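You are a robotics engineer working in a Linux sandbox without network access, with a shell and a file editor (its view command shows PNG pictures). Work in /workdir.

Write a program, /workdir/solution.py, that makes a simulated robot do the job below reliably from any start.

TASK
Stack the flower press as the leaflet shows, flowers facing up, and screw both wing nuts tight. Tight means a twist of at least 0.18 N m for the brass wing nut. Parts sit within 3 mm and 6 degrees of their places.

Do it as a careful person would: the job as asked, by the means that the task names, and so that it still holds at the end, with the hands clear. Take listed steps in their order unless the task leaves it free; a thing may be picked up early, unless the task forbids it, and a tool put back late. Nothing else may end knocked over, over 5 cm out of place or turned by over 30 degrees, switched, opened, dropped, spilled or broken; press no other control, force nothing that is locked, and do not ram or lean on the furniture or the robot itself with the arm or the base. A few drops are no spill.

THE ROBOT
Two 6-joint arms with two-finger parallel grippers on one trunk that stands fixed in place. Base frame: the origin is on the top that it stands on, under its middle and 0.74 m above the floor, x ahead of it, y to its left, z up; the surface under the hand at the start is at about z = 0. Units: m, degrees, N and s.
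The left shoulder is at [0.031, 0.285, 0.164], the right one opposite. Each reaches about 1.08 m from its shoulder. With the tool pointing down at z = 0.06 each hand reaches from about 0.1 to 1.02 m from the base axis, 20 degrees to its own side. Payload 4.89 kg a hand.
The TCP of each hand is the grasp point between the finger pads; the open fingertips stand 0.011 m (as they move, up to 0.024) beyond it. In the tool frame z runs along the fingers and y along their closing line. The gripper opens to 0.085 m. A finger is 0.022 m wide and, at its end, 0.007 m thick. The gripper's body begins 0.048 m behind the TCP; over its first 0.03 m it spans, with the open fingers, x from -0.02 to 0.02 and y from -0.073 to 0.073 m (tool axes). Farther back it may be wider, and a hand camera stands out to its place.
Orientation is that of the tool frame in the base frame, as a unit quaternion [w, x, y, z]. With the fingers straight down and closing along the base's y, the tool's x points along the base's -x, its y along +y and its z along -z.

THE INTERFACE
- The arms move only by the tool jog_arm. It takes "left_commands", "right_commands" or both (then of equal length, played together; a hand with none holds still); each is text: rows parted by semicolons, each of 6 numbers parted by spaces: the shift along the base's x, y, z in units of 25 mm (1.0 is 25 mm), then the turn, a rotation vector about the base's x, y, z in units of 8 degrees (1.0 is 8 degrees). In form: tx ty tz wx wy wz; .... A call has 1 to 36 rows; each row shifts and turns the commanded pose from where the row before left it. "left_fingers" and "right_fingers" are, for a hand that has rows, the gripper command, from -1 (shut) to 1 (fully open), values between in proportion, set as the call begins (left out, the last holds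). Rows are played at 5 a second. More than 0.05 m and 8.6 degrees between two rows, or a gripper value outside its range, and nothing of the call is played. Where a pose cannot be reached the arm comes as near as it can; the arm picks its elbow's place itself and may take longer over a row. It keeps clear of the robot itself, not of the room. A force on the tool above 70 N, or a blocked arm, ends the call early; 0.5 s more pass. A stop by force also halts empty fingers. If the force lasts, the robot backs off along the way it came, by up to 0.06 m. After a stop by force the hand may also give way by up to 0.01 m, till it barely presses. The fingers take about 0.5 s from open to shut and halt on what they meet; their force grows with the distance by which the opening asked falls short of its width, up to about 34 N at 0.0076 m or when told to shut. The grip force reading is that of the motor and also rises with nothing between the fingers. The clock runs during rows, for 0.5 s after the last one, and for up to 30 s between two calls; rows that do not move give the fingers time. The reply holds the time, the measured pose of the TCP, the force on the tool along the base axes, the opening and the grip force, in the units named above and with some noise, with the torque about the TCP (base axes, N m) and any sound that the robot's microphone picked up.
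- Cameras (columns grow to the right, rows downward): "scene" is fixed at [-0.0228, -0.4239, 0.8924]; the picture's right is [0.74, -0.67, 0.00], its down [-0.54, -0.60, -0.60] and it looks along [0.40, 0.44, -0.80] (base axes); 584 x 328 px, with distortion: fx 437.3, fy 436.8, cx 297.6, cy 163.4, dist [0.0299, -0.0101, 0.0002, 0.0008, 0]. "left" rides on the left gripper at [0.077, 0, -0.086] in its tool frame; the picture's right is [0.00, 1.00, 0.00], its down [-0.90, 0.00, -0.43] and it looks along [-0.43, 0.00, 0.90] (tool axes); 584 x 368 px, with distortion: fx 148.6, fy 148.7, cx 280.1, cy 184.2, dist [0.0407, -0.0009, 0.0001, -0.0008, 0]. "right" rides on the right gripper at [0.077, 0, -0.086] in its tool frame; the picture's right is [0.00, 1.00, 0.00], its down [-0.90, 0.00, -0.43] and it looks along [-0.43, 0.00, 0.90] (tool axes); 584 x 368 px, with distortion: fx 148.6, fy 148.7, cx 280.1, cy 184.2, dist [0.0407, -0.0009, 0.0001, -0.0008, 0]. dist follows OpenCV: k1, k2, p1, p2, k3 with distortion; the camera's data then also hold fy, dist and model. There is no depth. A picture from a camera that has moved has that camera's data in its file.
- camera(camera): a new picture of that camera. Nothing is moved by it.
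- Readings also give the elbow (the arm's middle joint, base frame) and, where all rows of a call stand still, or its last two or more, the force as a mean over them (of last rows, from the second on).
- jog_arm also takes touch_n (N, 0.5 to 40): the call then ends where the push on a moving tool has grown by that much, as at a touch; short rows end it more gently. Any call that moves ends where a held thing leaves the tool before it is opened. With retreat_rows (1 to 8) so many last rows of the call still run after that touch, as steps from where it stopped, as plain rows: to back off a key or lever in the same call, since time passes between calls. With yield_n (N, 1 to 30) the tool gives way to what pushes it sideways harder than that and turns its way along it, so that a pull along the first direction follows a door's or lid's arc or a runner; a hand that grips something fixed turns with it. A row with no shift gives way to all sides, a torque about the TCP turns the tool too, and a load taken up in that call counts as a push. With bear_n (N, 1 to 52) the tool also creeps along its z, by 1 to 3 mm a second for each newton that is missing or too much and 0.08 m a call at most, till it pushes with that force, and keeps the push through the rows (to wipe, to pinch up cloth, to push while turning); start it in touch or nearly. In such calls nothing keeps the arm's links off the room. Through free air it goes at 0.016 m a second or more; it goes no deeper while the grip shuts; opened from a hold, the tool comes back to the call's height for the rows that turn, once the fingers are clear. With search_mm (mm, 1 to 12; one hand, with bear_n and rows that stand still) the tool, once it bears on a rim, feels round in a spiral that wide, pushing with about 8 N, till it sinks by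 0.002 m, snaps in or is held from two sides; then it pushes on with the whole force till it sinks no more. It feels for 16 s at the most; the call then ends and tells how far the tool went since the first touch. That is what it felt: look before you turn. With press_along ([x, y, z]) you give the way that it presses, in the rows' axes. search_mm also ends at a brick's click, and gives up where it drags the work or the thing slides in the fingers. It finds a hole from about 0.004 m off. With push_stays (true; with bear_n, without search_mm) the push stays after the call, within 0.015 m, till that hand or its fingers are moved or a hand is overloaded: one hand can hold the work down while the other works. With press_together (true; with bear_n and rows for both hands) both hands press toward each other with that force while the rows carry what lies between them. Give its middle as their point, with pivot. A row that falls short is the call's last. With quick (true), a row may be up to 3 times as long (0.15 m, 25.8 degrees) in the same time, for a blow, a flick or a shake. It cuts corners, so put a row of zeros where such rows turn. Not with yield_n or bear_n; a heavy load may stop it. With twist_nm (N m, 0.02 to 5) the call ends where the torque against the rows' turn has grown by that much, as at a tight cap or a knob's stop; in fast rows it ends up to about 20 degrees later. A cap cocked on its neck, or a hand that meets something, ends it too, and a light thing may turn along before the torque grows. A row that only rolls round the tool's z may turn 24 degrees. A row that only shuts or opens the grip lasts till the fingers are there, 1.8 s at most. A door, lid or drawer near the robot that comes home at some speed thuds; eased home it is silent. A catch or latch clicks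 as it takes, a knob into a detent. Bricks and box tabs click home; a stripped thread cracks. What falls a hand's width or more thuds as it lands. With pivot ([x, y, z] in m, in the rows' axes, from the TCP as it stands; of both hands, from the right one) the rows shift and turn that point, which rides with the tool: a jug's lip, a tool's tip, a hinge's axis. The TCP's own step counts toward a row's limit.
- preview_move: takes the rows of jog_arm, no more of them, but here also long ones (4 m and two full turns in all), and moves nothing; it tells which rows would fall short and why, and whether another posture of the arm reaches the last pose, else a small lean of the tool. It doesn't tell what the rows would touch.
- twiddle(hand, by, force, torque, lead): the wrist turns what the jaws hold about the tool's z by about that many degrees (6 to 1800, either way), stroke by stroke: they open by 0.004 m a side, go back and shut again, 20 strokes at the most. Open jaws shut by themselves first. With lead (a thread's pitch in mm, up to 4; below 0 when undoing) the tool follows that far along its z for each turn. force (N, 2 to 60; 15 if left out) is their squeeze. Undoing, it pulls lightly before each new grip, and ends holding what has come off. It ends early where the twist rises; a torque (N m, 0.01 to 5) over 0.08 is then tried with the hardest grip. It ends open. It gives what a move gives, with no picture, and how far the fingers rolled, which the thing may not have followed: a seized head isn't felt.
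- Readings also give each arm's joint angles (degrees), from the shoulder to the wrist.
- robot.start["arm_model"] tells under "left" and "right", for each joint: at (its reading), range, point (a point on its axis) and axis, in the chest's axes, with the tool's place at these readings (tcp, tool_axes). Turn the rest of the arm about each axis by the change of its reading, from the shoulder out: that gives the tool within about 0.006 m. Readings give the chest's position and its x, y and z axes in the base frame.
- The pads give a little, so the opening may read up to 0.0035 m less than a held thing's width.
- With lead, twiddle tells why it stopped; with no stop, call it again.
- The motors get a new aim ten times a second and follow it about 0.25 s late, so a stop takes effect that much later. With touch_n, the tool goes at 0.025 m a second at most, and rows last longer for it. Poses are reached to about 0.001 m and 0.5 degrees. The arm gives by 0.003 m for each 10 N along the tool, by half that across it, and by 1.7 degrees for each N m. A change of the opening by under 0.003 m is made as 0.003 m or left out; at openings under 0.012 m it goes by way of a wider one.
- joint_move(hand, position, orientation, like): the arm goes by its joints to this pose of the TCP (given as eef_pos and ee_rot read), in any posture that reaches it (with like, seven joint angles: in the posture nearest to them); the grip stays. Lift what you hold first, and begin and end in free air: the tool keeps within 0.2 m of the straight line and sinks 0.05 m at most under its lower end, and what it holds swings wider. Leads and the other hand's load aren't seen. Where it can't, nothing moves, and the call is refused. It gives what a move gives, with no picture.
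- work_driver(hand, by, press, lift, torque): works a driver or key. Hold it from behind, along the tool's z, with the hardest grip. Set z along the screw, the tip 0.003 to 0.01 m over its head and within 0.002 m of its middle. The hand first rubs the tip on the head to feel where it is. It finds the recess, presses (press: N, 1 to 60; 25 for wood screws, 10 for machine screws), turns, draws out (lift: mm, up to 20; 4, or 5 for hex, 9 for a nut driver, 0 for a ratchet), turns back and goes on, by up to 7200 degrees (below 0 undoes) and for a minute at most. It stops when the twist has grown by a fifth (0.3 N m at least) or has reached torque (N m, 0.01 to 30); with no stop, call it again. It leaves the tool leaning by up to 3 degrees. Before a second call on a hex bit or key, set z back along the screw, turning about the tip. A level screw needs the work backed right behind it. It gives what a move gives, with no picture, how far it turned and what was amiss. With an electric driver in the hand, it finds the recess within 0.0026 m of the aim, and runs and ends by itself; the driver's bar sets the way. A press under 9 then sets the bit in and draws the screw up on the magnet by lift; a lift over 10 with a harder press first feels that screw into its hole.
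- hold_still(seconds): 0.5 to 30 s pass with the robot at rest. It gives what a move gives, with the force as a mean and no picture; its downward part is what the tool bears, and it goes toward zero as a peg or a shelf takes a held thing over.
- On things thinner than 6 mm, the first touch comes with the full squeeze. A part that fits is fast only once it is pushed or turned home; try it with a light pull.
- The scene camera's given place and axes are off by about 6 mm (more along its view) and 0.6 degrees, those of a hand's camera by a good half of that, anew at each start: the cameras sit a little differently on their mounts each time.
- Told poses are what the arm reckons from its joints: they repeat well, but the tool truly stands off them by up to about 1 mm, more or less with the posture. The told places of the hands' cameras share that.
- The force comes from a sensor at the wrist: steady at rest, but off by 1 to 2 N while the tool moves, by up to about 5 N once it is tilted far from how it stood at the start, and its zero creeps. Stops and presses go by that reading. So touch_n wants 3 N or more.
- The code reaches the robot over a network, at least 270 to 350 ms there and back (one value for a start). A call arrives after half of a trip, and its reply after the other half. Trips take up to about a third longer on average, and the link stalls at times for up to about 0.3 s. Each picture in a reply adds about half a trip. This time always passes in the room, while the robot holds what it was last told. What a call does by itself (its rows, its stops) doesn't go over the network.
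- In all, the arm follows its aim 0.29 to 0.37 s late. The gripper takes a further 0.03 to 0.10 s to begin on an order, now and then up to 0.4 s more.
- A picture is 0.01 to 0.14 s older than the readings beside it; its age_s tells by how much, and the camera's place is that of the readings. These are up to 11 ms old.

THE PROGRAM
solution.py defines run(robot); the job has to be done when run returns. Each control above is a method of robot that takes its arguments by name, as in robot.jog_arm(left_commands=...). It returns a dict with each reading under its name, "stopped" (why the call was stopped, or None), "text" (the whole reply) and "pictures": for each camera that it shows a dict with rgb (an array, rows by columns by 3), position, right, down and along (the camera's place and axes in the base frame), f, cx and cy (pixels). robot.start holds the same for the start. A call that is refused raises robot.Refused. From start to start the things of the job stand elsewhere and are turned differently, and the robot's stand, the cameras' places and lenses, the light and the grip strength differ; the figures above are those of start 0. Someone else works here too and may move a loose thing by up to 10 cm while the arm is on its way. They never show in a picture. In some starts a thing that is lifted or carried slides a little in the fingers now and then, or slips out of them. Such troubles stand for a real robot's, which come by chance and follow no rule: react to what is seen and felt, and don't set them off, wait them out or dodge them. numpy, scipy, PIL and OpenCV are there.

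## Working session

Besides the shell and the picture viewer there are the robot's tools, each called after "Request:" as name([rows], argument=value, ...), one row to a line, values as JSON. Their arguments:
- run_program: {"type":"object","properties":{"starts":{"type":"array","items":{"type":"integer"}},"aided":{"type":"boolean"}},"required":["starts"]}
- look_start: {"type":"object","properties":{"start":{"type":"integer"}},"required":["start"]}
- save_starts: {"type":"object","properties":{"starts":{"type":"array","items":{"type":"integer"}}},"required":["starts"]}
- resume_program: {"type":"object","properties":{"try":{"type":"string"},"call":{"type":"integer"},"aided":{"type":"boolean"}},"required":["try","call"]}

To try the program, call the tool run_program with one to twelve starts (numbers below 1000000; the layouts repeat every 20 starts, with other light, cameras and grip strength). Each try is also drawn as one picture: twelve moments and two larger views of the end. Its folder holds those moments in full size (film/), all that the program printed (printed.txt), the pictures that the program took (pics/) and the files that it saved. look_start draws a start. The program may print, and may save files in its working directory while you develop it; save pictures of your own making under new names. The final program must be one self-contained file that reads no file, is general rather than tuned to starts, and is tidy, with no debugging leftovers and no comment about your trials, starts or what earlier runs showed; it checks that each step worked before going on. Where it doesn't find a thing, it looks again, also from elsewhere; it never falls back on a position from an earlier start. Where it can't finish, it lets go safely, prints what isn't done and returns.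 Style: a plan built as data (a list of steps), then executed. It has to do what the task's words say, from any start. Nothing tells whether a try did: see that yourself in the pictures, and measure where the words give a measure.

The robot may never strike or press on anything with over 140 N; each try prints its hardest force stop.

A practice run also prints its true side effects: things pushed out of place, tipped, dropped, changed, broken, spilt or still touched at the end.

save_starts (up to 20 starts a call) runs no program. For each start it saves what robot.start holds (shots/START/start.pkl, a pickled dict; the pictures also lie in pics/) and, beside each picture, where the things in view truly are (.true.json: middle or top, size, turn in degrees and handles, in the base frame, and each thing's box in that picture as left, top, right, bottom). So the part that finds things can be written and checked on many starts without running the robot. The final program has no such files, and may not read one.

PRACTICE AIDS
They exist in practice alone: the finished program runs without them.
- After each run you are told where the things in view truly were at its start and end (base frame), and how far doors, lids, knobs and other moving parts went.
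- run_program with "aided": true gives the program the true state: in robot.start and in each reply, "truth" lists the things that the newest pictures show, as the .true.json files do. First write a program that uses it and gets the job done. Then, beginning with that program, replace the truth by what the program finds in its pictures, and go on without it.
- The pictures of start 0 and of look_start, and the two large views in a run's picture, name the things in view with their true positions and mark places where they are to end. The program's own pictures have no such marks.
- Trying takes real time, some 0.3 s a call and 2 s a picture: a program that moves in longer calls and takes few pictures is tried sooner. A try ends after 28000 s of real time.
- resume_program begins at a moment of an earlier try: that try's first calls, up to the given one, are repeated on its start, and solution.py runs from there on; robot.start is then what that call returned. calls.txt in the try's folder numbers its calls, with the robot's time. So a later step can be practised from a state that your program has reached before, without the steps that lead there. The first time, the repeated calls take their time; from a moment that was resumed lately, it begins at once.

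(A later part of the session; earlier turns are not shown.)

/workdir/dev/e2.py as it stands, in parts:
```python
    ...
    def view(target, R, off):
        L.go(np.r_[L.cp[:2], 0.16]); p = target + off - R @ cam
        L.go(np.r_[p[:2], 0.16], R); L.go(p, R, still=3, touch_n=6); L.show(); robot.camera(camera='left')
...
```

View /workdir/v/a.png

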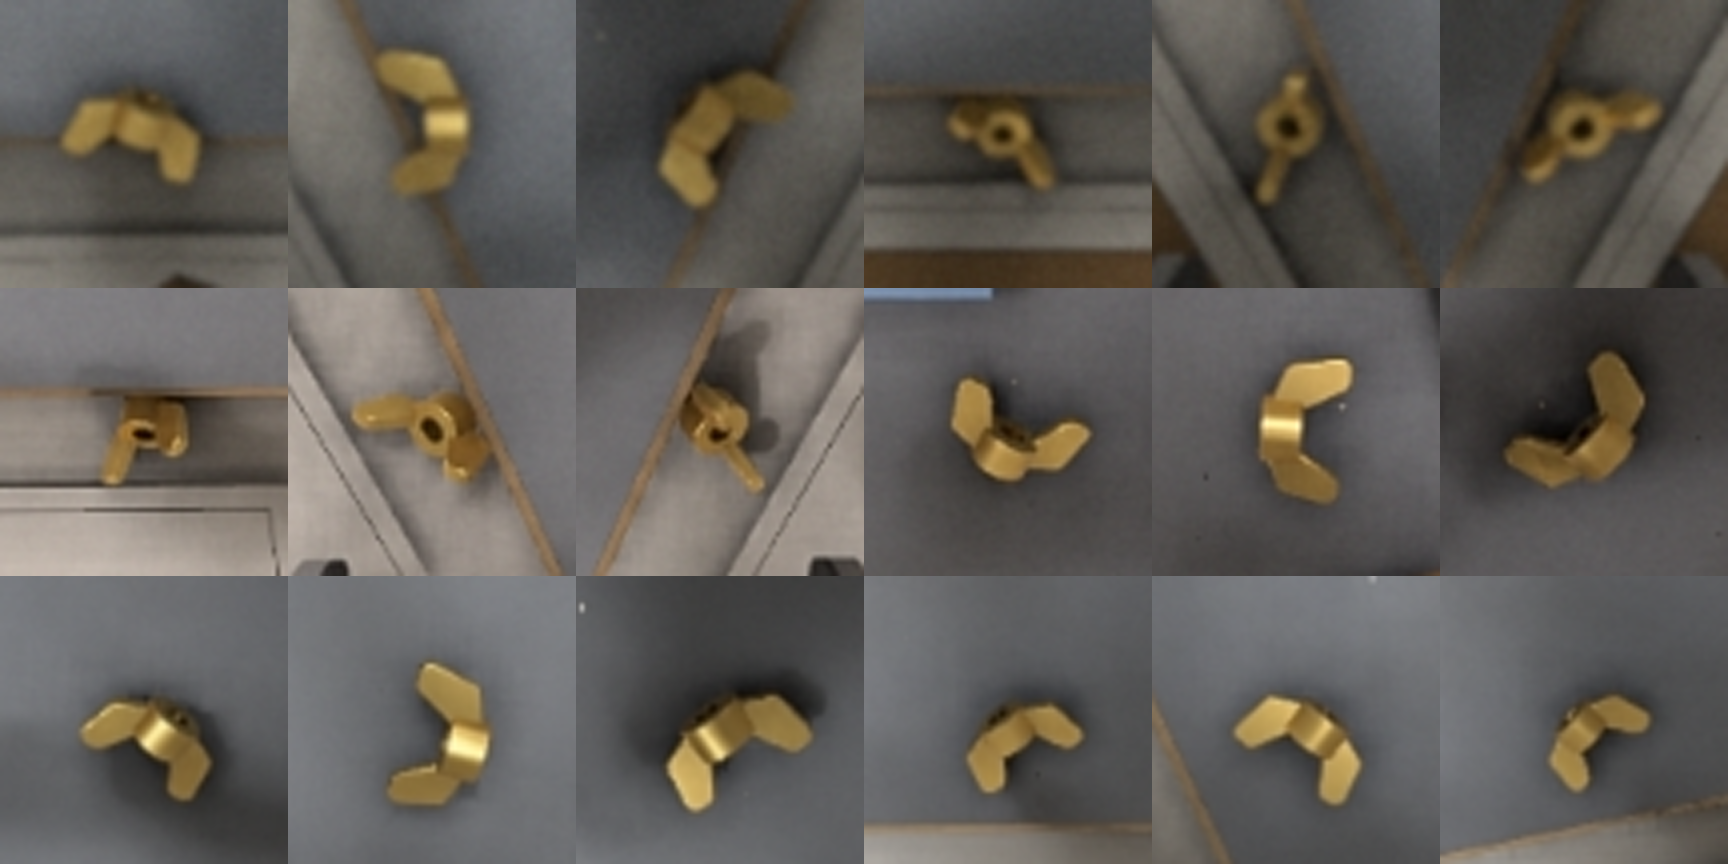

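```bash
cd /workdir
cat > dev/p1_geom.py <<'EOF'
"""Stack the flower press as its leaflet shows and screw both wing nuts tight."""
import math
from dataclasses import dataclass, field

import cv2
import numpy as np
from scipy.optimize import least_squares
from scipy.spatial.transform import Rotation

MM = 0.001
X, Y, Z = np.eye(3)

# The kit.
PLATE_LENGTH, PLATE_WIDTH = 180 * MM, 52 * MM
HOLE_OFFSET, HOLE_RADIUS = 72 * MM, 3.7 * MM

# The hand, in its tool frame.
DOWN = np.diag([-1.0, 1.0, -1.0])
FULL_OPENING = 85 * MM
FINGER_HALF_WIDTH = 11 * MM
CAMERA_PLACE = np.array([77, 0, -86]) * MM
CAMERA_AXES = np.array([[0, -0.9028, -0.43], [1, 0, 0], [0, -0.43, 0.9028]])


def turn(axis, degrees):
    """The rotation matrix for a turn about an axis."""
    return Rotation.from_rotvec(unit(axis) * math.radians(degrees)).as_matrix()


def from_rotvec(vector):
    return Rotation.from_rotvec(vector).as_matrix()


def to_rotvec(matrix):
    """The rotation vector of a matrix, in degrees."""
    return Rotation.from_matrix(matrix).as_rotvec(degrees=True)


def unit(vector):
    vector = np.asarray(vector, float)
    return vector / np.maximum(np.linalg.norm(vector, axis=-1, keepdims=True), 1e-12)


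def heading(vector):
    return math.degrees(math.atan2(vector[1], vector[0]))


def wrap(degrees, period=360.0):
    return (degrees + period / 2) % period - period / 2


def tip_reach(opening):
    """How far the fingertips stand beyond the TCP; they swing forward as they shut."""
    swing = 37 * MM - (FULL_OPENING - opening) / 2
    return math.sqrt((57.5 * MM) ** 2 - swing ** 2) - 33 * MM


@dataclass
class Pose:
    """A place and an orientation, whose columns are the frame's axes."""
    p: np.ndarray
    R: np.ndarray = field(default_factory=lambda: np.eye(3))

    def __matmul__(self, other):
        return Pose(self.p + self.R @ other.p, self.R @ other.R)

    def inverse(self):
        return Pose(-self.R.T @ self.p, self.R.T)

    def to_world(self, points):
        return np.asarray(points) @ self.R.T + self.p

    def to_local(self, points):
        return (np.asarray(points) - self.p) @ self.R

    def nudged(self, step):
        """Shifted by step[:3] and turned about its own origin by step[3:] (radians)."""
        return Pose(self.p + step[:3], from_rotvec(step[3:]) @ self.R)

    def shifted(self, shift):
        return Pose(self.p + shift, self.R)

    def at_height(self, z):
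        return Pose(np.array([self.p[0], self.p[1], z]), self.R)

    @property
    def yaw(self):
        return heading(self.R[:, 0])

    @property
    def tilt(self):
        return math.degrees(math.acos(np.clip(self.R[2, 2], -1, 1)))


def flat_pose(x, y, z, yaw=0.0):
    return Pose(np.array([x, y, z], float), turn(Z, yaw))


EOF
cat > dev/p2_vision.py <<'EOF'
class View:
    """A picture of a hand's camera, tied to the tool pose at which it was taken."""

    def __init__(self, picture, tcp, opening, mount):
        self.rgb = picture["rgb"].astype(np.float32)
        self.size = np.array(self.rgb.shape[1::-1])
        self.focal = np.array([picture["f"], picture.get("fy", picture["f"])])
        self.centre = np.array([picture["cx"], picture["cy"]])
        self.dist = np.array(picture.get("dist", np.zeros(5)), float)
        axes = np.column_stack([picture["right"], picture["down"], picture["along"]])
        self.tool = Pose(np.array(tcp), Rotation.from_matrix(axes @ CAMERA_AXES.T).as_matrix())
        self.opening = opening
        self.mount = mount

    def camera(self, mount=None):
        mount = self.mount if mount is None else mount
        return self.tool @ Pose(CAMERA_PLACE, CAMERA_AXES).nudged(mount)

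    def project(self, points, mount=None):
        local = self.camera(mount).to_local(points)
        depth = np.maximum(local[..., 2], 1e-3)
        x, y = np.clip(local[..., 0] / depth, -3, 3), np.clip(local[..., 1] / depth, -3, 3)
        k1, k2, p1, p2, k3 = self.dist
        r2 = x * x + y * y
        radial = 1 + r2 * (k1 + r2 * (k2 + r2 * k3))
        u = x * radial + 2 * p1 * x * y + p2 * (r2 + 2 * x * x)
        v = y * radial + 2 * p2 * x * y + p1 * (r2 + 2 * y * y)
        return np.stack([u, v], -1) * self.focal + self.centre

    def sample(self, pixels, image=None):
        """Interpolated values at an array of rows by columns by 2 pixel places."""
        image = self.rgb if image is None else image
        return cv2.remap(image, pixels.astype(np.float32), None, cv2.INTER_CUBIC,
                         borderMode=cv2.BORDER_REPLICATE)

    def sees(self, points, border=4):
        """Which points lie inside the picture and are not hidden by the hand itself."""
        pixels = self.project(points)
        seen = np.all((pixels > border) & (pixels < self.size - 1 - border), axis=-1)
        seen &= self.camera().to_local(points)[..., 2] > 0.01
        eye = CAMERA_PLACE + self.mount[:3]
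        rays = self.tool.to_local(points) - eye
        tip, inner = tip_reach(self.opening) + 3 * MM, self.opening / 2 - 3 * MM
        for x, front in ((20 * MM, -15 * MM), (12 * MM, tip), (0, tip), (-12 * MM, tip)):
            share = (x - eye[0]) / np.minimum(rays[..., 0], -1e-9)
            side = np.abs(eye[1] + share * rays[..., 1])
            ahead = eye[2] + share * rays[..., 2]
            outer = inner + 18 * MM + np.clip(tip - 20 * MM - ahead, 0, 40 * MM)
            fingers = (ahead < front) & (side > inner) & (side < outer)
            body = (ahead < -32 * MM) & (side < outer)
            seen &= ~((share < 1) & (fingers | body))
        return seen


def plate_outline():
    """Points on the edges of a plate's upper face, with the directions that lead off it."""
    points, outward = [], []
    for sign in (-1, 1):
        for x in np.linspace(-0.47, 0.47, 28) * PLATE_LENGTH:
            points.append([x, sign * PLATE_WIDTH / 2, 0])
            outward.append(sign * Y)
        for y in np.linspace(-0.42, 0.42, 12) * PLATE_WIDTH:
            points.append([sign * PLATE_LENGTH / 2, y, 0])
            outward.append(sign * X)
        for angle in range(0, 360, 30):
            radial = turn(Z, angle) @ X
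            points.append(sign * HOLE_OFFSET * X + HOLE_RADIUS * radial)
            outward.append(-radial)
    return np.array(points), np.array(outward)


OUTLINE, OUTWARD = plate_outline()
ON_HOLE = np.abs(OUTLINE[:, 1]) < HOLE_RADIUS * 1.01
ON_HOLE &= np.abs(OUTLINE[:, 0]) < HOLE_OFFSET + HOLE_RADIUS * 1.01


@dataclass
class Edges:
    """Where a view shows points of a plate's outline, measured across the edge."""
    view: View
    index: np.ndarray
    pixels: np.ndarray
    normals: np.ndarray
    expected: int

    def misfit(self, pose, mount=None):
        drawn = self.view.project(pose.to_world(OUTLINE[self.index]), mount)
        return np.sum((drawn - self.pixels) * self.normals, axis=1)


def find_edges(view, pose, thickness, reach, use=True):
    """Looks up to reach metres either way for the first colour step off the plate's face."""
    points, outward = pose.to_world(OUTLINE), OUTWARD @ pose.R.T
    pixels = view.project(points)
    along = unit(view.project(points + MM * np.cross(pose.R[:, 2], outward)) - pixels)
    across = view.project(points + MM * outward) - pixels
    normals = unit(across - along * np.sum(across * along, axis=1, keepdims=True))
    scale = np.sum(across * normals, axis=1) / MM
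    flank = np.sum((view.project(points - thickness * pose.R[:, 2]) - pixels) * normals, axis=1)
    usable = use & view.sees(points) & view.sees(points + 2 * MM * outward) & (scale > 200)
    if reach < 2 * MM:
        usable &= np.where(ON_HOLE, scale * HOLE_RADIUS > 2.2, (flank < 0.3) | (flank > 3.5))
    else:
        usable &= ~ON_HOLE
    steps = np.arange(-16, 16.01, 0.25)
    line = pixels[:, None] + steps[:, None] * normals[:, None]
    spread = np.where(ON_HOLE, 0.3, 1.0)[:, None, None] * along[:, None]
    profile = sum(view.sample(line + k * spread) for k in (-1, 0, 1)) / 3
    profile = cv2.GaussianBlur(profile, (15, 1), 2.0)
    slope = np.linalg.norm(np.gradient(profile, steps, axis=1), axis=2)
    window = np.abs(steps) <= np.clip(reach * scale, 1.5, 14)[:, None]
    peak = np.zeros_like(window)
    peak[:, 1:-1] = (slope[:, 1:-1] >= slope[:, :-2]) & (slope[:, 1:-1] > slope[:, 2:])
    strongest = np.max(slope * window, axis=1, keepdims=True)
    peak &= window & (slope > np.maximum(6.0, 0.45 * strongest))
    index = np.flatnonzero(usable & peak.any(axis=1))
    at = np.argmax(peak[index], axis=1)
    before, top, after = (slope[index, at + k] for k in (-1, 0, 1))
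    offset = steps[at] + 0.125 * (before - after) / (before - 2 * top + after)
    found = pixels[index] + offset[:, None] * normals[index]
    return Edges(view, index, found, normals[index], int(usable.sum()))


def fit_plate(views, pose, thickness, slack, reaches=(8 * MM, 4 * MM, 1.5 * MM, MM), use=True):
    """Fits a plate's upper face to the views. Slack is the expected error of each of the
    pose's six numbers. Returns the pose and the share of its outline that the views confirm."""
    step, slack = np.zeros(6), np.asarray(slack)
    for reach in reaches:
        edges = [find_edges(view, pose.nudged(step), thickness, reach, use) for view in views]

        def misfit(share):
            moved = pose.nudged(share * slack)
            return np.concatenate([e.misfit(moved) for e in edges] + [0.3 * share])

        blur = 1.0 if reach > 2 * MM else 0.3
        step = slack * least_squares(misfit, step / slack, loss="cauchy", f_scale=blur).x
    pose = pose.nudged(step)
    confirmed = sum(np.sum(np.abs(e.misfit(pose)) < 0.6) for e in edges)
    return pose, confirmed / max(sum(e.expected for e in edges), 30)


EOF
cat > dev/t_cal.py <<'EOF'
import pickle, sys, time
exec(open('dev/p1_geom.py').read()); exec(open('dev/p2_vision.py').read())
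np.set_printoptions(precision=2, suppress=True, linewidth=200)
def calibrate(views, plates, mount):
    for reach in (8*MM,4*MM,1.5*MM,MM):
        edges=[(k,find_edges(v,p,t,reach)) for k,(p,t) in enumerate(plates) for v in views]
        edges=[(k,e) for k,e in edges if len(e.index)>8]
        def moved(x): return [p.nudged(np.r_[x[7+3*k:9+3*k]*MM,0,0,0,x[9+3*k]*0.01]) for k,(p,t) in enumerate(plates)]
        def mis(x):
            m=mount+x[:6]*np.r_[MM,MM,MM,.01,.01,.01]; P=moved(x)
            return np.concatenate([e.misfit(P[k],m)+x[6] for k,e in edges]+[0.01*x])
        r=least_squares(mis,np.zeros(7+3*len(plates)),loss='cauchy',f_scale=1.0 if reach>2*MM else 0.3)
        mount+=r.x[:6]*np.r_[MM,MM,MM,.01,.01,.01]
        plates=[(P,t) for P,(p,t) in zip(moved(r.x),plates)]
    res=np.concatenate([e.misfit(plates[k][0])+r.x[6] for k,e in edges]); idx=np.concatenate([e.index for k,e in edges])
    print('mount',mount[:3]*1000,np.degrees(mount[3:]),'bias %.2f'%r.x[6],'mad %.3f'%np.median(np.abs(res)),len(res),'hole res %.2f'%np.median(res[ON_HOLE[idx]]), 'hole out %.2f in %.2f'%(np.median(res[ON_HOLE[idx]&(np.abs(OUTLINE[idx,0])>HOLE_OFFSET+2.5*MM)]),np.median(res[ON_HOLE[idx]&(np.abs(OUTLINE[idx,0])<HOLE_OFFSET-2.5*MM)])))
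    return plates
if __name__=='__main__':
  M={}
  for s in (1,8,13):
    L=pickle.load(open(f'runs/004_start{s}/log.pkl','rb'))
    T={t['name']:t for t in L[2]['truth']}
    for side in ('left','right'):
        mount=np.zeros(6)
        V=[View(e['pic'],e['p'],e['w'],mount) for e in L if e['side']==side]
        tags=[e['tag'] for e in L if e['side']==side]
        names=[n for n in T if 'pad' in n or 'top' in n]
        plates=[(flat_pose(*T[n]['centre'][:2],T[n]['foot_top_z'][1],90),T[n]['size'][2]) for n in names]
        t0=time.time()
        P=calibrate([v for v,t in zip(V,tags) if t=='base'],plates,mount)
        print(s,side,'%.1fs'%(time.time()-t0),[ (n[:4],((p.p-q.p)[:2]*1000).round(1).tolist(),round(p.yaw-90,2)) for n,(p,_),(q,_) in zip(names,P,plates)])
        M[s,side]=mount.copy()
        k=[i for i,n in enumerate(names) if 'top' in n][0]
        print('   per view top:',[ (((f[0].p-P[k][0].p)*1000).round(1).tolist(),round(f[1],1)) for f in [fit_plate([v],P[k][0],0.012,[.003,.003,.003,1e-4,1e-4,.02],(1.5*MM,MM)) for v in V[2:]] if f[1]>0.5])
  pickle.dump(M,open('dev/mounts.pkl','wb'))
EOF
python3 dev/t_cal.py
```

```text
mount [-4.81  0.59  1.61] [-0.43 -0.32 -0.33] bias 0.08 mad 0.116 1146 hole res 0.04 hole out -0.04 in 0.07
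1 left 2.3s [('yell', [0.3, 0.3], 0.03), ('pink', [-0.3, -0.2], 0.05), ('blue', [0.0, 0.2], 0.05), ('whit', [-0.1, -0.2], 0.06), ('flow', [0.1, 0.1], 0.03)]
   per view top: [([-0.2, -0.3, 0.5], np.float64(1.0)), ([-0.3, 0.1, 0.4], np.float64(1.0)), ([-0.2, -0.0, 0.1], np.float64(1.0)), ([-0.4, 0.1, 0.8], np.float64(1.0)), ([-1.3, -0.1, 1.3], np.float64(0.9)), ([0.1, 0.1, 0.1], np.float64(1.0)), ([-0.4, -0.1, 0.7], np.float64(1.0)), ([0.1, 0.2, -0.0], np.float64(0.9)), ([-0.6, 0.1, -0.3], np.float64(1.0)), ([-0.4, -0.3, -0.6], np.float64(1.0)), ([-0.2, 0.4, -0.0], np.float64(0.9)), ([-0.5, 0.2, -0.2], np.float64(1.0)), ([-0.3, -0.5, -0.8], np.float64(1.0))]
mount [ 2.12 -1.7  -7.62] [0.07 0.01 0.08] bias -0.20 mad 0.117 1217 hole res 0.24 hole out 0.12 in 0.29
1 right 3.6s [('yell', [0.5, 0.4], 0.07), ('pink', [-0.2, -0.2], 0.12), ('blue', [0.3, 0.4], 0.09), ('whit', [-0.1, -0.2], 0.07), ('flow', [0.1, 0.1], 0.02)]
   per view top: [([-0.1, 0.1, -0.4], np.float64(1.0)), ([0.1, 0.2, -0.2], np.float64(1.0)), ([0.2, 0.0, -0.3], np.float64(0.9)), ([0.3, 0.3, -0.5], np.float64(0.9)), ([1.0, 0.1, -1.3], np.float64(0.9)), ([-0.2, -0.2, -0.2], np.float64(0.9)), ([0.2, -0.2, -0.1], np.float64(1.0)), ([0.4, 0.0, -0.3], np.float64(0.8)), ([-0.7, 0.8, -1.2], np.float64(0.9)), ([-0.6, 0.2, -1.3], np.float64(0.8)), ([0.1, 0.4, -0.5], np.float64(0.8)), ([-0.6, -0.0, -1.0], np.float64(0.8)), ([-0.7, -0.9, -1.4], np.float64(0.9))]
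mount [-2.7  -0.41  1.94] [-0.25  0.21  0.02] bias -0.16 mad 0.121 1175 hole res 0.20 hole out 0.10 in 0.33
8 left 3.2s [('yell', [0.3, 0.2], 0.09), ('pink', [-0.6, -0.4], 0.19), ('blue', [0.1, 0.3], 0.1), ('whit', [-0.4, -0.3], 0.11), ('flow', [-0.3, 0.2], 0.01)]
   per view top: [([-0.2, -0.1, -0.2], np.float64(1.0)), ([0.1, -0.0, -0.1], np.float64(1.0)), ([-0.3, -0.0, 0.1], np.float64(0.9)), ([0.3, 0.3, -0.5], np.float64(1.0)), ([-0.3, -0.4, -0.0], np.float64(1.0)), ([-0.2, -0.1, 0.3], np.float64(0.9)), ([0.5, -0.0, -0.7], np.float64(0.9)), ([0.4, -1.0, -1.0], np.float64(0.8)), ([0.1, 0.3, 0.0], np.float64(0.9)), ([0.1, 0.6, -1.1], np.float64(0.9)), ([0.4, 0.6, -0.7], np.float64(0.8))]
mount [-3.01  0.65  1.1 ] [ 0.   -0.16  0.14] bias -0.13 mad 0.129 1162 hole res 0.14 hole out 0.08 in 0.22
8 right 2.9s [('yell', [0.2, 0.1], 0.11), ('pink', [-0.5, -0.2], 0.19), ('blue', [0.2, 0.1], 0.04), ('whit', [-0.4, -0.1], 0.11), ('flow', [-0.1, 0.1], -0.0)]
   per view top: [([-0.0, -0.0, -0.0], np.float64(1.0)), ([0.3, 0.1, -0.2], np.float64(1.0)), ([0.4, 0.2, -0.6], np.float64(0.9)), ([0.2, 0.0, -0.3], np.float64(1.0)), ([-0.3, 0.1, -0.0], np.float64(1.0)), ([-0.3, 0.3, -0.0], np.float64(0.9)), ([0.5, -0.1, -0.9], np.float64(1.0)), ([0.4, -0.7, -0.6], np.float64(0.8)), ([-0.1, 0.3, 0.1], np.float64(1.0)), ([-0.3, 0.2, -0.1], np.float64(1.0)), ([0.4, -0.3, -0.7], np.float64(0.8))]
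mount [ 2.81 -2.62  2.74] [-0.35  0.31 -0.15] bias -0.16 mad 0.135 1273 hole res 0.17 hole out 0.06 in 0.23
13 left 2.9s [('yell', [0.3, 0.1], 0.19), ('pink', [-1.2, -0.1], 0.26), ('blue', [-0.0, 0.3], 0.12), ('whit', [-1.1, -0.3], 0.21), ('flow', [-0.6, 0.2], 0.12)]
   per view top: [([-0.1, -0.1, -0.3], np.float64(1.0)), ([0.3, 0.1, -0.1], np.float64(1.0)), ([0.2, 0.1, -0.8], np.float64(0.9)), ([0.7, 0.1, -1.1], np.float64(1.0)), ([0.2, 0.1, -0.5], np.float64(1.0)), ([0.1, -0.3, -0.4], np.float64(0.9)), ([0.6, -0.0, -0.7], np.float64(0.9)), ([0.0, 0.6, 0.9], np.float64(0.9)), ([-0.2, 0.2, -0.9], np.float64(0.9)), ([-0.1, 0.4, -0.9], np.float64(0.9))]
mount [ 5.83 -0.86 -6.57] [-0.    0.05  0.26] bias -0.19 mad 0.129 1301 hole res 0.21 hole out 0.14 in 0.24
13 right 2.6s [('yell', [0.2, -0.2], 0.06), ('pink', [-0.5, -0.6], 0.09), ('blue', [-0.0, 0.0], 0.08), ('whit', [-0.5, -0.4], 0.1), ('flow', [-0.3, -0.1], 0.04)]
   per view top: [([0.0, -0.2, -0.4], np.float64(1.0)), ([0.3, -0.1, -0.5], np.float64(1.0)), ([0.4, -0.0, -0.9], np.float64(0.9)), ([0.9, 0.1, -1.6], np.float64(0.9)), ([0.7, -0.3, -1.2], np.float64(1.0)), ([0.2, 0.1, -0.8], np.float64(0.9)), ([0.7, -0.1, -1.0], np.float64(1.0)), ([0.0, 0.6, 0.8], np.float64(0.9)), ([0.1, 0.6, -0.8], np.float64(0.9))]
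```

```bash
cd /workdir
cat > dev/t_col.py <<'EOF'
import pickle
exec(open('dev/p1_geom.py').read()); exec(open('dev/p2_vision.py').read())
np.set_printoptions(precision=2, suppress=True, linewidth=200)
import json
# colours of things in all starts, relative to the board
acc={}
for s in range(20):
    d=pickle.load(open(f'shots/{s}/start.pkl','rb'))
    T={}
    for c in ('scene','left','right'):
        for t in json.load(open(f'shots/{s}/pics/000_{c}.true.json'))['things']: T[t['name']]=t
    top=np.array(T['flower press top']['centre']); c0=top+[-0.05,0,-0.016]
    for side in ('left','right'):
        v=View(d['pictures'][side],d[side+'_eef_pos'],0.085,np.zeros(6))
        def col(P):
            P=np.array(P); ok=v.sees(P)
            return np.median(v.sample(v.project(P[ok])[None])[0],axis=0) if ok.sum()>len(P)/3 else None
        g=lambda c,a,b:[c+[x,y,0] for x in np.linspace(-a,a,7) for y in np.linspace(-b,b,21)]
        B=col(g(c0+[0.11,0,0],0.02,0.3))
        if B is None: continue
        acc.setdefault('board',[]).append(B)
        t=col(g(c0+[0.12,0.40,-0.011],0.03,0.02)+g(c0+[0.12,-0.40,-0.011],0.03,0.02))
        if t is not None: acc.setdefault('table',[]).append(t/B)
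        for n in T:
            if 'pad' in n or 'press top' in n or 'base' in n:
                z=0.023 if 'base' in n else T[n]['foot_top_z'][1]
                C=col(g(np.r_[T[n]['centre'][:2],z],0.018,0.08))
                if C is not None: acc.setdefault(n,[]).append(C/B)
for k,a in acc.items():
    a=np.array(a); ch=np.c_[np.log(a[:,0]/a[:,1]),np.log(a[:,1]/a[:,2]),np.log(a.mean(1))]
    print(k.ljust(20),len(a),'mean',a.mean(0),'rg,gb,L min',ch.min(0),'max',ch.max(0))
M=pickle.load(open('dev/mounts.pkl','rb'))
rows=[]
for s in (1,8,13):
    L=pickle.load(open(f'runs/004_start{s}/log.pkl','rb'))
    a=[];b=[];k=0
    for e in L:
        if e['tag']=='nut' and e['side']=='right':
            t=[x for x in L[2]['truth'] if 'nut' in x['name']][k//3]; k+=1
            v=View(e['pic'],e['p'],e['w'],M[s,'right'])
            P=np.array([[x,y,0.011] for x in np.linspace(.38,.46,9) for y in np.linspace(-.2,.4,40)]); P=P[v.sees(P)]
            B=np.median(v.sample(v.project(P)[None])[0],axis=0); B=B/B.mean()*[1.025,1,0.965]
            im=v.rgb/B
            u,w=v.project(np.array(t['centre'])).astype(int); h=36
            im=cv2.copyMakeBorder(im,h,h,h,h,0)[w:w+2*h,u:u+2*h]
            d=(im[...,1]-im[...,2]-1.15*(im[...,0]-im[...,1]))/(im.mean(2)+15)
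            a.append(cv2.resize(np.clip(im[...,::-1],0,255).astype(np.uint8),None,fx=3.5,fy=3.5,interpolation=cv2.INTER_CUBIC))
            b.append(cv2.resize(cv2.cvtColor(np.clip(d*500+50,0,255).astype(np.uint8),cv2.COLOR_GRAY2BGR),None,fx=3.5,fy=3.5,interpolation=cv2.INTER_NEAREST))
    rows+=[np.hstack(a),np.hstack(b)]
cv2.imwrite('v/a.png',np.vstack(rows[:4]))
EOF
python3 dev/t_col.py
```

```text
board                40 mean [129.05 129.12 131.79] rg,gb,L min [-0.09 -0.09  4.61] max [0.08 0.05 5.1 ]
table                40 mean [1.6  1.56 1.47] rg,gb,L min [0.   0.03 0.16] max [0.04 0.08 0.62]
flower press top     36 mean [1.46 1.17 0.83] rg,gb,L min [0.19 0.26 0.07] max [0.26 0.42 0.24]
yellow blotter pad   3 mean [1.77 1.57 0.84] rg,gb,L min [0.12 0.61 0.3 ] max [0.13 0.65 0.37]
pink blotter pad     12 mean [1.69 1.23 1.33] rg,gb,L min [ 0.3  -0.09  0.28] max [ 0.34 -0.07  0.4 ]
blue blotter pad     23 mean [1.07 1.26 1.49] rg,gb,L min [-0.18 -0.18  0.15] max [-0.15 -0.13  0.32]
flower press base    9 mean [1.5  1.2  0.83] rg,gb,L min [ 0.19  0.28 -0.02] max [0.26 0.41 0.27]
white cover pad      2 mean [1.79 1.74 1.62] rg,gb,L min [0.02 0.07 0.52] max [0.04 0.07 0.56]
```

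View /workdir/v/a.png

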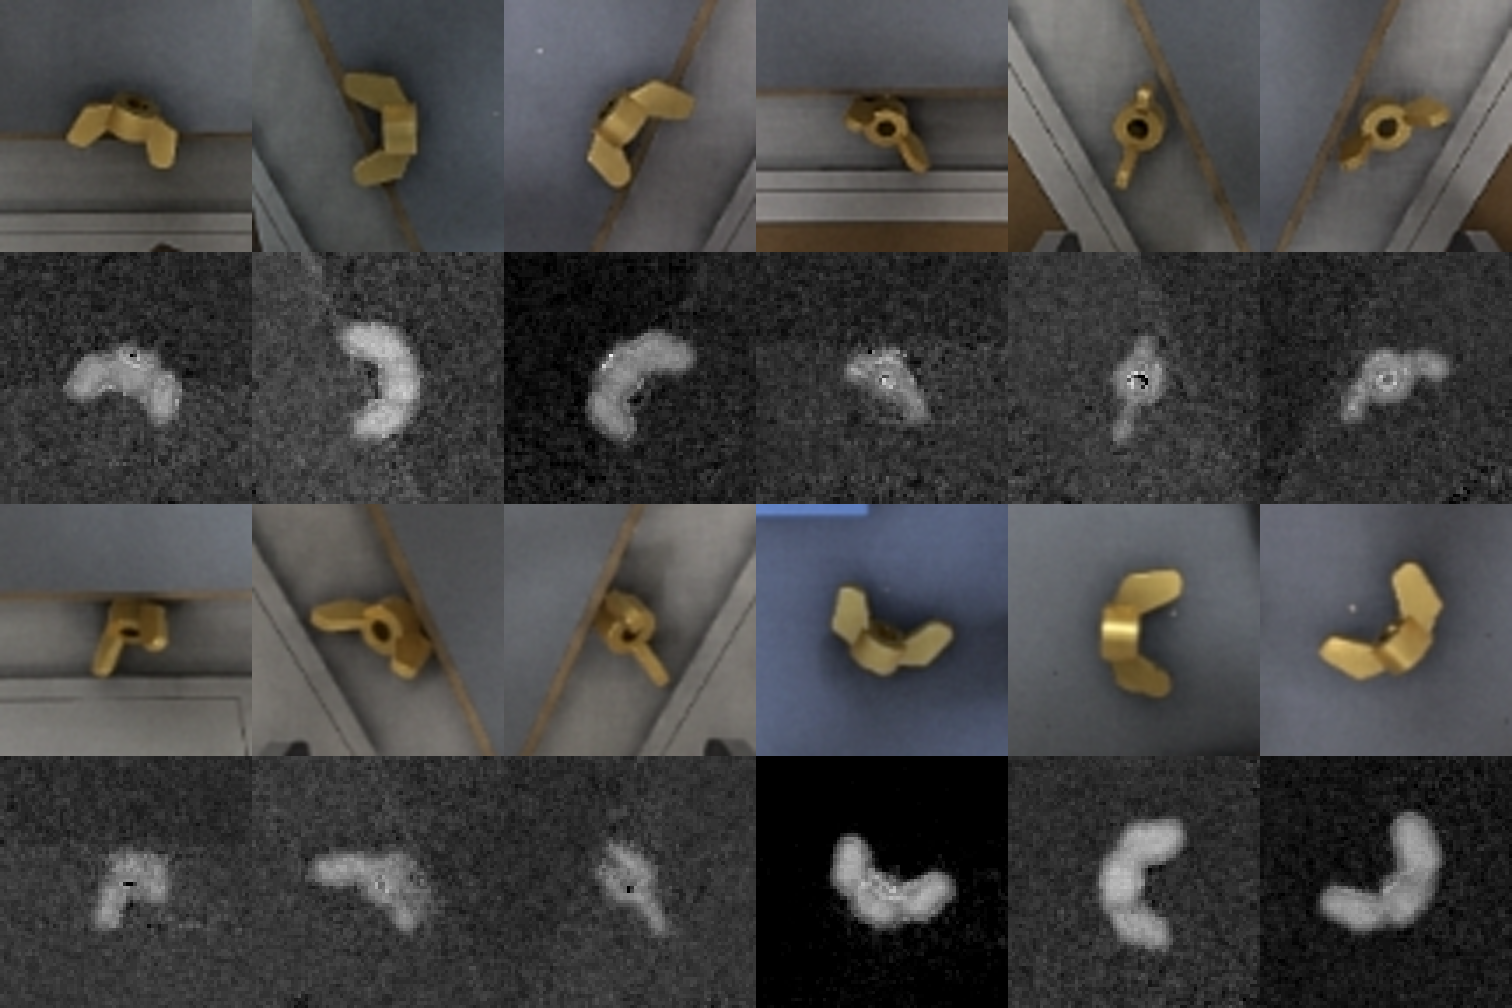

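```bash
cd /workdir
cat > dev/t_shape.py <<'EOF'
import pickle, json, re
exec(open('dev/p1_geom.py').read()); exec(open('dev/p2_vision.py').read())
np.set_printoptions(precision=2, suppress=True, linewidth=200)
def parts(s):
    r,h,t=s[:3]; poly=np.r_[[5.5,s[3]],s[4:12],[5.5,s[12]]].reshape(-1,2)
    a=np.radians(np.arange(0,360,15))
    P=[np.array([[r*np.cos(q),r*np.sin(q),z] for q in a for z in (0,h)])]
    for sg in (-1,1): P.append(np.array([[sg*w,y,z] for w,z in poly for y in (-t/2,t/2)]))
    return [p*MM for p in P]
def sdf(px_parts,grid):
    out=None
    for p in px_parts:
        h=p[cv2.convexHull(p.astype(np.float32),returnPoints=False)[:,0]]
        e=unit(np.roll(h,-1,0)-h); n=np.c_[e[:,1],-e[:,0]]
        d=(grid@n.T-np.sum(n*h,1)).max(1)
        out=d if out is None else np.minimum(out,d)
    return out
P='runs/003_start3/pics/'
mount=np.zeros(6); V=[]
for n,x,y in [('029',292,50),('034',285,120),('040',283,92),('045',287,110),('051',288,155),('066',55,88),('061',85,125)]:
    pic=json.load(open(P+n+'_left.json')); pic['rgb']=cv2.imread(P+n+'_left.png')[:,:,::-1]
    ax=np.column_stack([pic['right'],pic['down'],pic['along']])@CAMERA_AXES.T
    v=View(pic,np.array(pic['position'])-ax@CAMERA_PLACE,0.085,mount)
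    h=58
    g=np.array([[i,j] for j in range(max(y-h,0),y+h) for i in range(max(x-h,0),x+h)])
    c=v.rgb[g[:,1],g[:,0]]; bg=np.median(c,0); im=v.rgb/bg*bg.mean()
    d=(im[...,1]-im[...,2]-0.9*(im[...,0]-im[...,1]))/(im.mean(2)+15)
    m=np.clip(d/0.3,0,1)[g[:,1],g[:,0]]
    V.append((v,g.astype(float),m,(x,y)))
w=turn(Z,130)@X; a=turn(Z,40)@X
R=np.column_stack([w,np.cross(a,w),a]); 
best=None
s0=np.array([7.3,8,3,1.0,14.3,4.6,17.4,16,16.5,18.3,13,18.8,7.5])
def contour(parts_px):
    pts=[];nr=[];ids=[]
    for k,p in enumerate(parts_px):
        hi=cv2.convexHull(p.astype(np.float32),returnPoints=False)[:,0]
        for i,j in zip(hi,np.roll(hi,-1)):
            l=np.linalg.norm(p[j]-p[i]); n=max(int(round(l/1.5)),1)
            for t in (np.arange(n)+.5)/n:
                e=(p[j]-p[i])/l; pts.append(p[i]+t*(p[j]-p[i])); nr.append([e[1],-e[0]]); ids.append((k,i,j,t))
    pts=np.array(pts); ok=sdf(parts_px,pts+1.5*np.array(nr))>1.2
    return pts[ok],np.array(nr)[ok],[x for x,o in zip(ids,ok) if o]
for roll in (-19,19):
    p0=Pose(np.array([0.413,0.215,0.018])-a*9.5*MM,turn(a,roll)@R)
    def mis(x,sig):
        pose=p0.nudged(np.r_[x[:3]*MM,x[3:6]*.05]); m=x[6:12]*np.r_[MM,MM,MM,.003,.003,.003]
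        pp=[pose.to_world(q) for q in parts(s0+x[12:25])]
        return np.concatenate([1/(1+np.exp(np.clip(sdf([v.project(q,m) for q in pp],g)/sig,-30,30)))-mk for v,g,mk,_ in V[:6]]+[0.3*x[6:12],(3 if sig>1 else 0.3)*x[12:25]])
    x=np.zeros(25)
    for sig in (3,0.8): r=least_squares(mis,x,args=(sig,),diff_step=None,max_nfev=15,loss='soft_l1',f_scale=0.3); x=r.x
    print(roll,r.cost,x[:12],s0+x[12:])
    if best is None or r.cost<best[0]: best=(r.cost,p0,x)
_,p0,x=best
x=np.r_[x,np.zeros(2*len(V))]
def unpack(x):
    pose=p0.nudged(np.r_[x[:3]*MM,x[3:6]*.05]); m=x[6:12]*np.r_[MM,MM,MM,.003,.003,.003]
    pp=[pose.to_world(q) for q in parts(s0+x[12:25])]
    return pose,[[v.project(q,m)+x[25+2*k:27+2*k] for q in pp] for k,(v,_,_,_) in enumerate(V)]
for it in range(5):
    pose,PX=unpack(x); obs=[]
    for (v,g,mk,_),px in zip(V,PX):
        pts,nr,ids=contour(px); st=np.arange(-2,2.01,.1)
        prof=v.sample(pts[:,None]+st[:,None]*nr[:,None]); prof=cv2.GaussianBlur(prof,(21,1),4)
        sl=np.linalg.norm(np.gradient(prof,st,axis=1),axis=2); k=sl.argmax(1)
        ok=(k>2)&(k<len(st)-3)&(sl.max(1)>8)&(pts>3).all(1)
        obs.append((pts[ok]+st[k[ok]][:,None]*nr[ok],nr[ok],[i for i,o in zip(ids,ok) if o]))
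    def mis2(x):
        _,PX=unpack(x); out=[]
        for (q,nr,ids),px in zip(obs,PX):
            out.append(np.sum((np.array([px[k][i]*(1-t)+px[k][j]*t for k,i,j,t in ids])-q)*nr,1))
        return np.concatenate(out+[0.1*x[6:25],0.5*x[25:]])
    r=least_squares(mis2,x,loss='cauchy',f_scale=0.4); x=r.x
print(np.median(np.abs(r.fun)),x[:12],s0+x[12:25],x[25:]); print(pose.p*1000,pose.R)
pose,PX=unpack(x); ims=[]
for (v,g,mk,(cx,cy)),px in zip(V,PX):
    h=55; im=cv2.copyMakeBorder(v.rgb[:,:,::-1].astype(np.uint8),h,h,h,h,0)[cy:cy+2*h,cx:cx+2*h]; im=cv2.resize(im,None,fx=4,fy=4,interpolation=cv2.INTER_CUBIC)
    for p in px: cv2.polylines(im,[cv2.convexHull((((p-[cx-h,cy-h])+.5)*4-.5).astype(np.float32)).round().astype(np.int32)],True,(255,255,0),1)
    ims.append(im)
cv2.imwrite('v/a.png',np.vstack([np.hstack(ims[:3]),np.hstack(ims[3:6])]))
EOF
time python3 dev/t_shape.py
```

```text
-19 568.989354931497 [ 1.47  0.25  2.02 -1.26  0.4  -0.21 -1.36 -2.13  1.21 -0.04  5.84 -0.64] [ 7.45  6.36  4.19  0.56 14.56  4.21 16.62 15.16 16.03 16.57 12.14 16.92  7.24]
19 566.3668592495184 [  1.51   0.43   2.02 -11.51  -8.05   0.04  -1.02  -2.02   1.51   0.53   4.35  -0.32] [ 7.54  6.17  4.15  0.47 14.49  4.04 16.66 14.74 15.7  16.71 11.64 16.49  6.82]
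0.2247889443857699 [ 2.56  0.4  11.71 -9.92 -9.02  0.73 -7.82 -1.76 -2.25  2.59 24.43 -7.9 ] [ 7.59  7.4   3.66  0.91 14.08  4.39 16.46 14.82 14.97 16.77 10.59 16.75  8.69] [-8.21  4.45 -2.42 -7.78  0.24 -7.05  2.67 -7.02  0.56 -6.42  5.59 -3.71  4.48 -6.63]
[408.17 209.25  28.72] [[-0.63 -0.22  0.74]
 [ 0.7   0.25  0.67]
 [-0.33  0.94  0.  ]]
real	1m15.727s
user	2m14.276s
sys	0m1.094s
```

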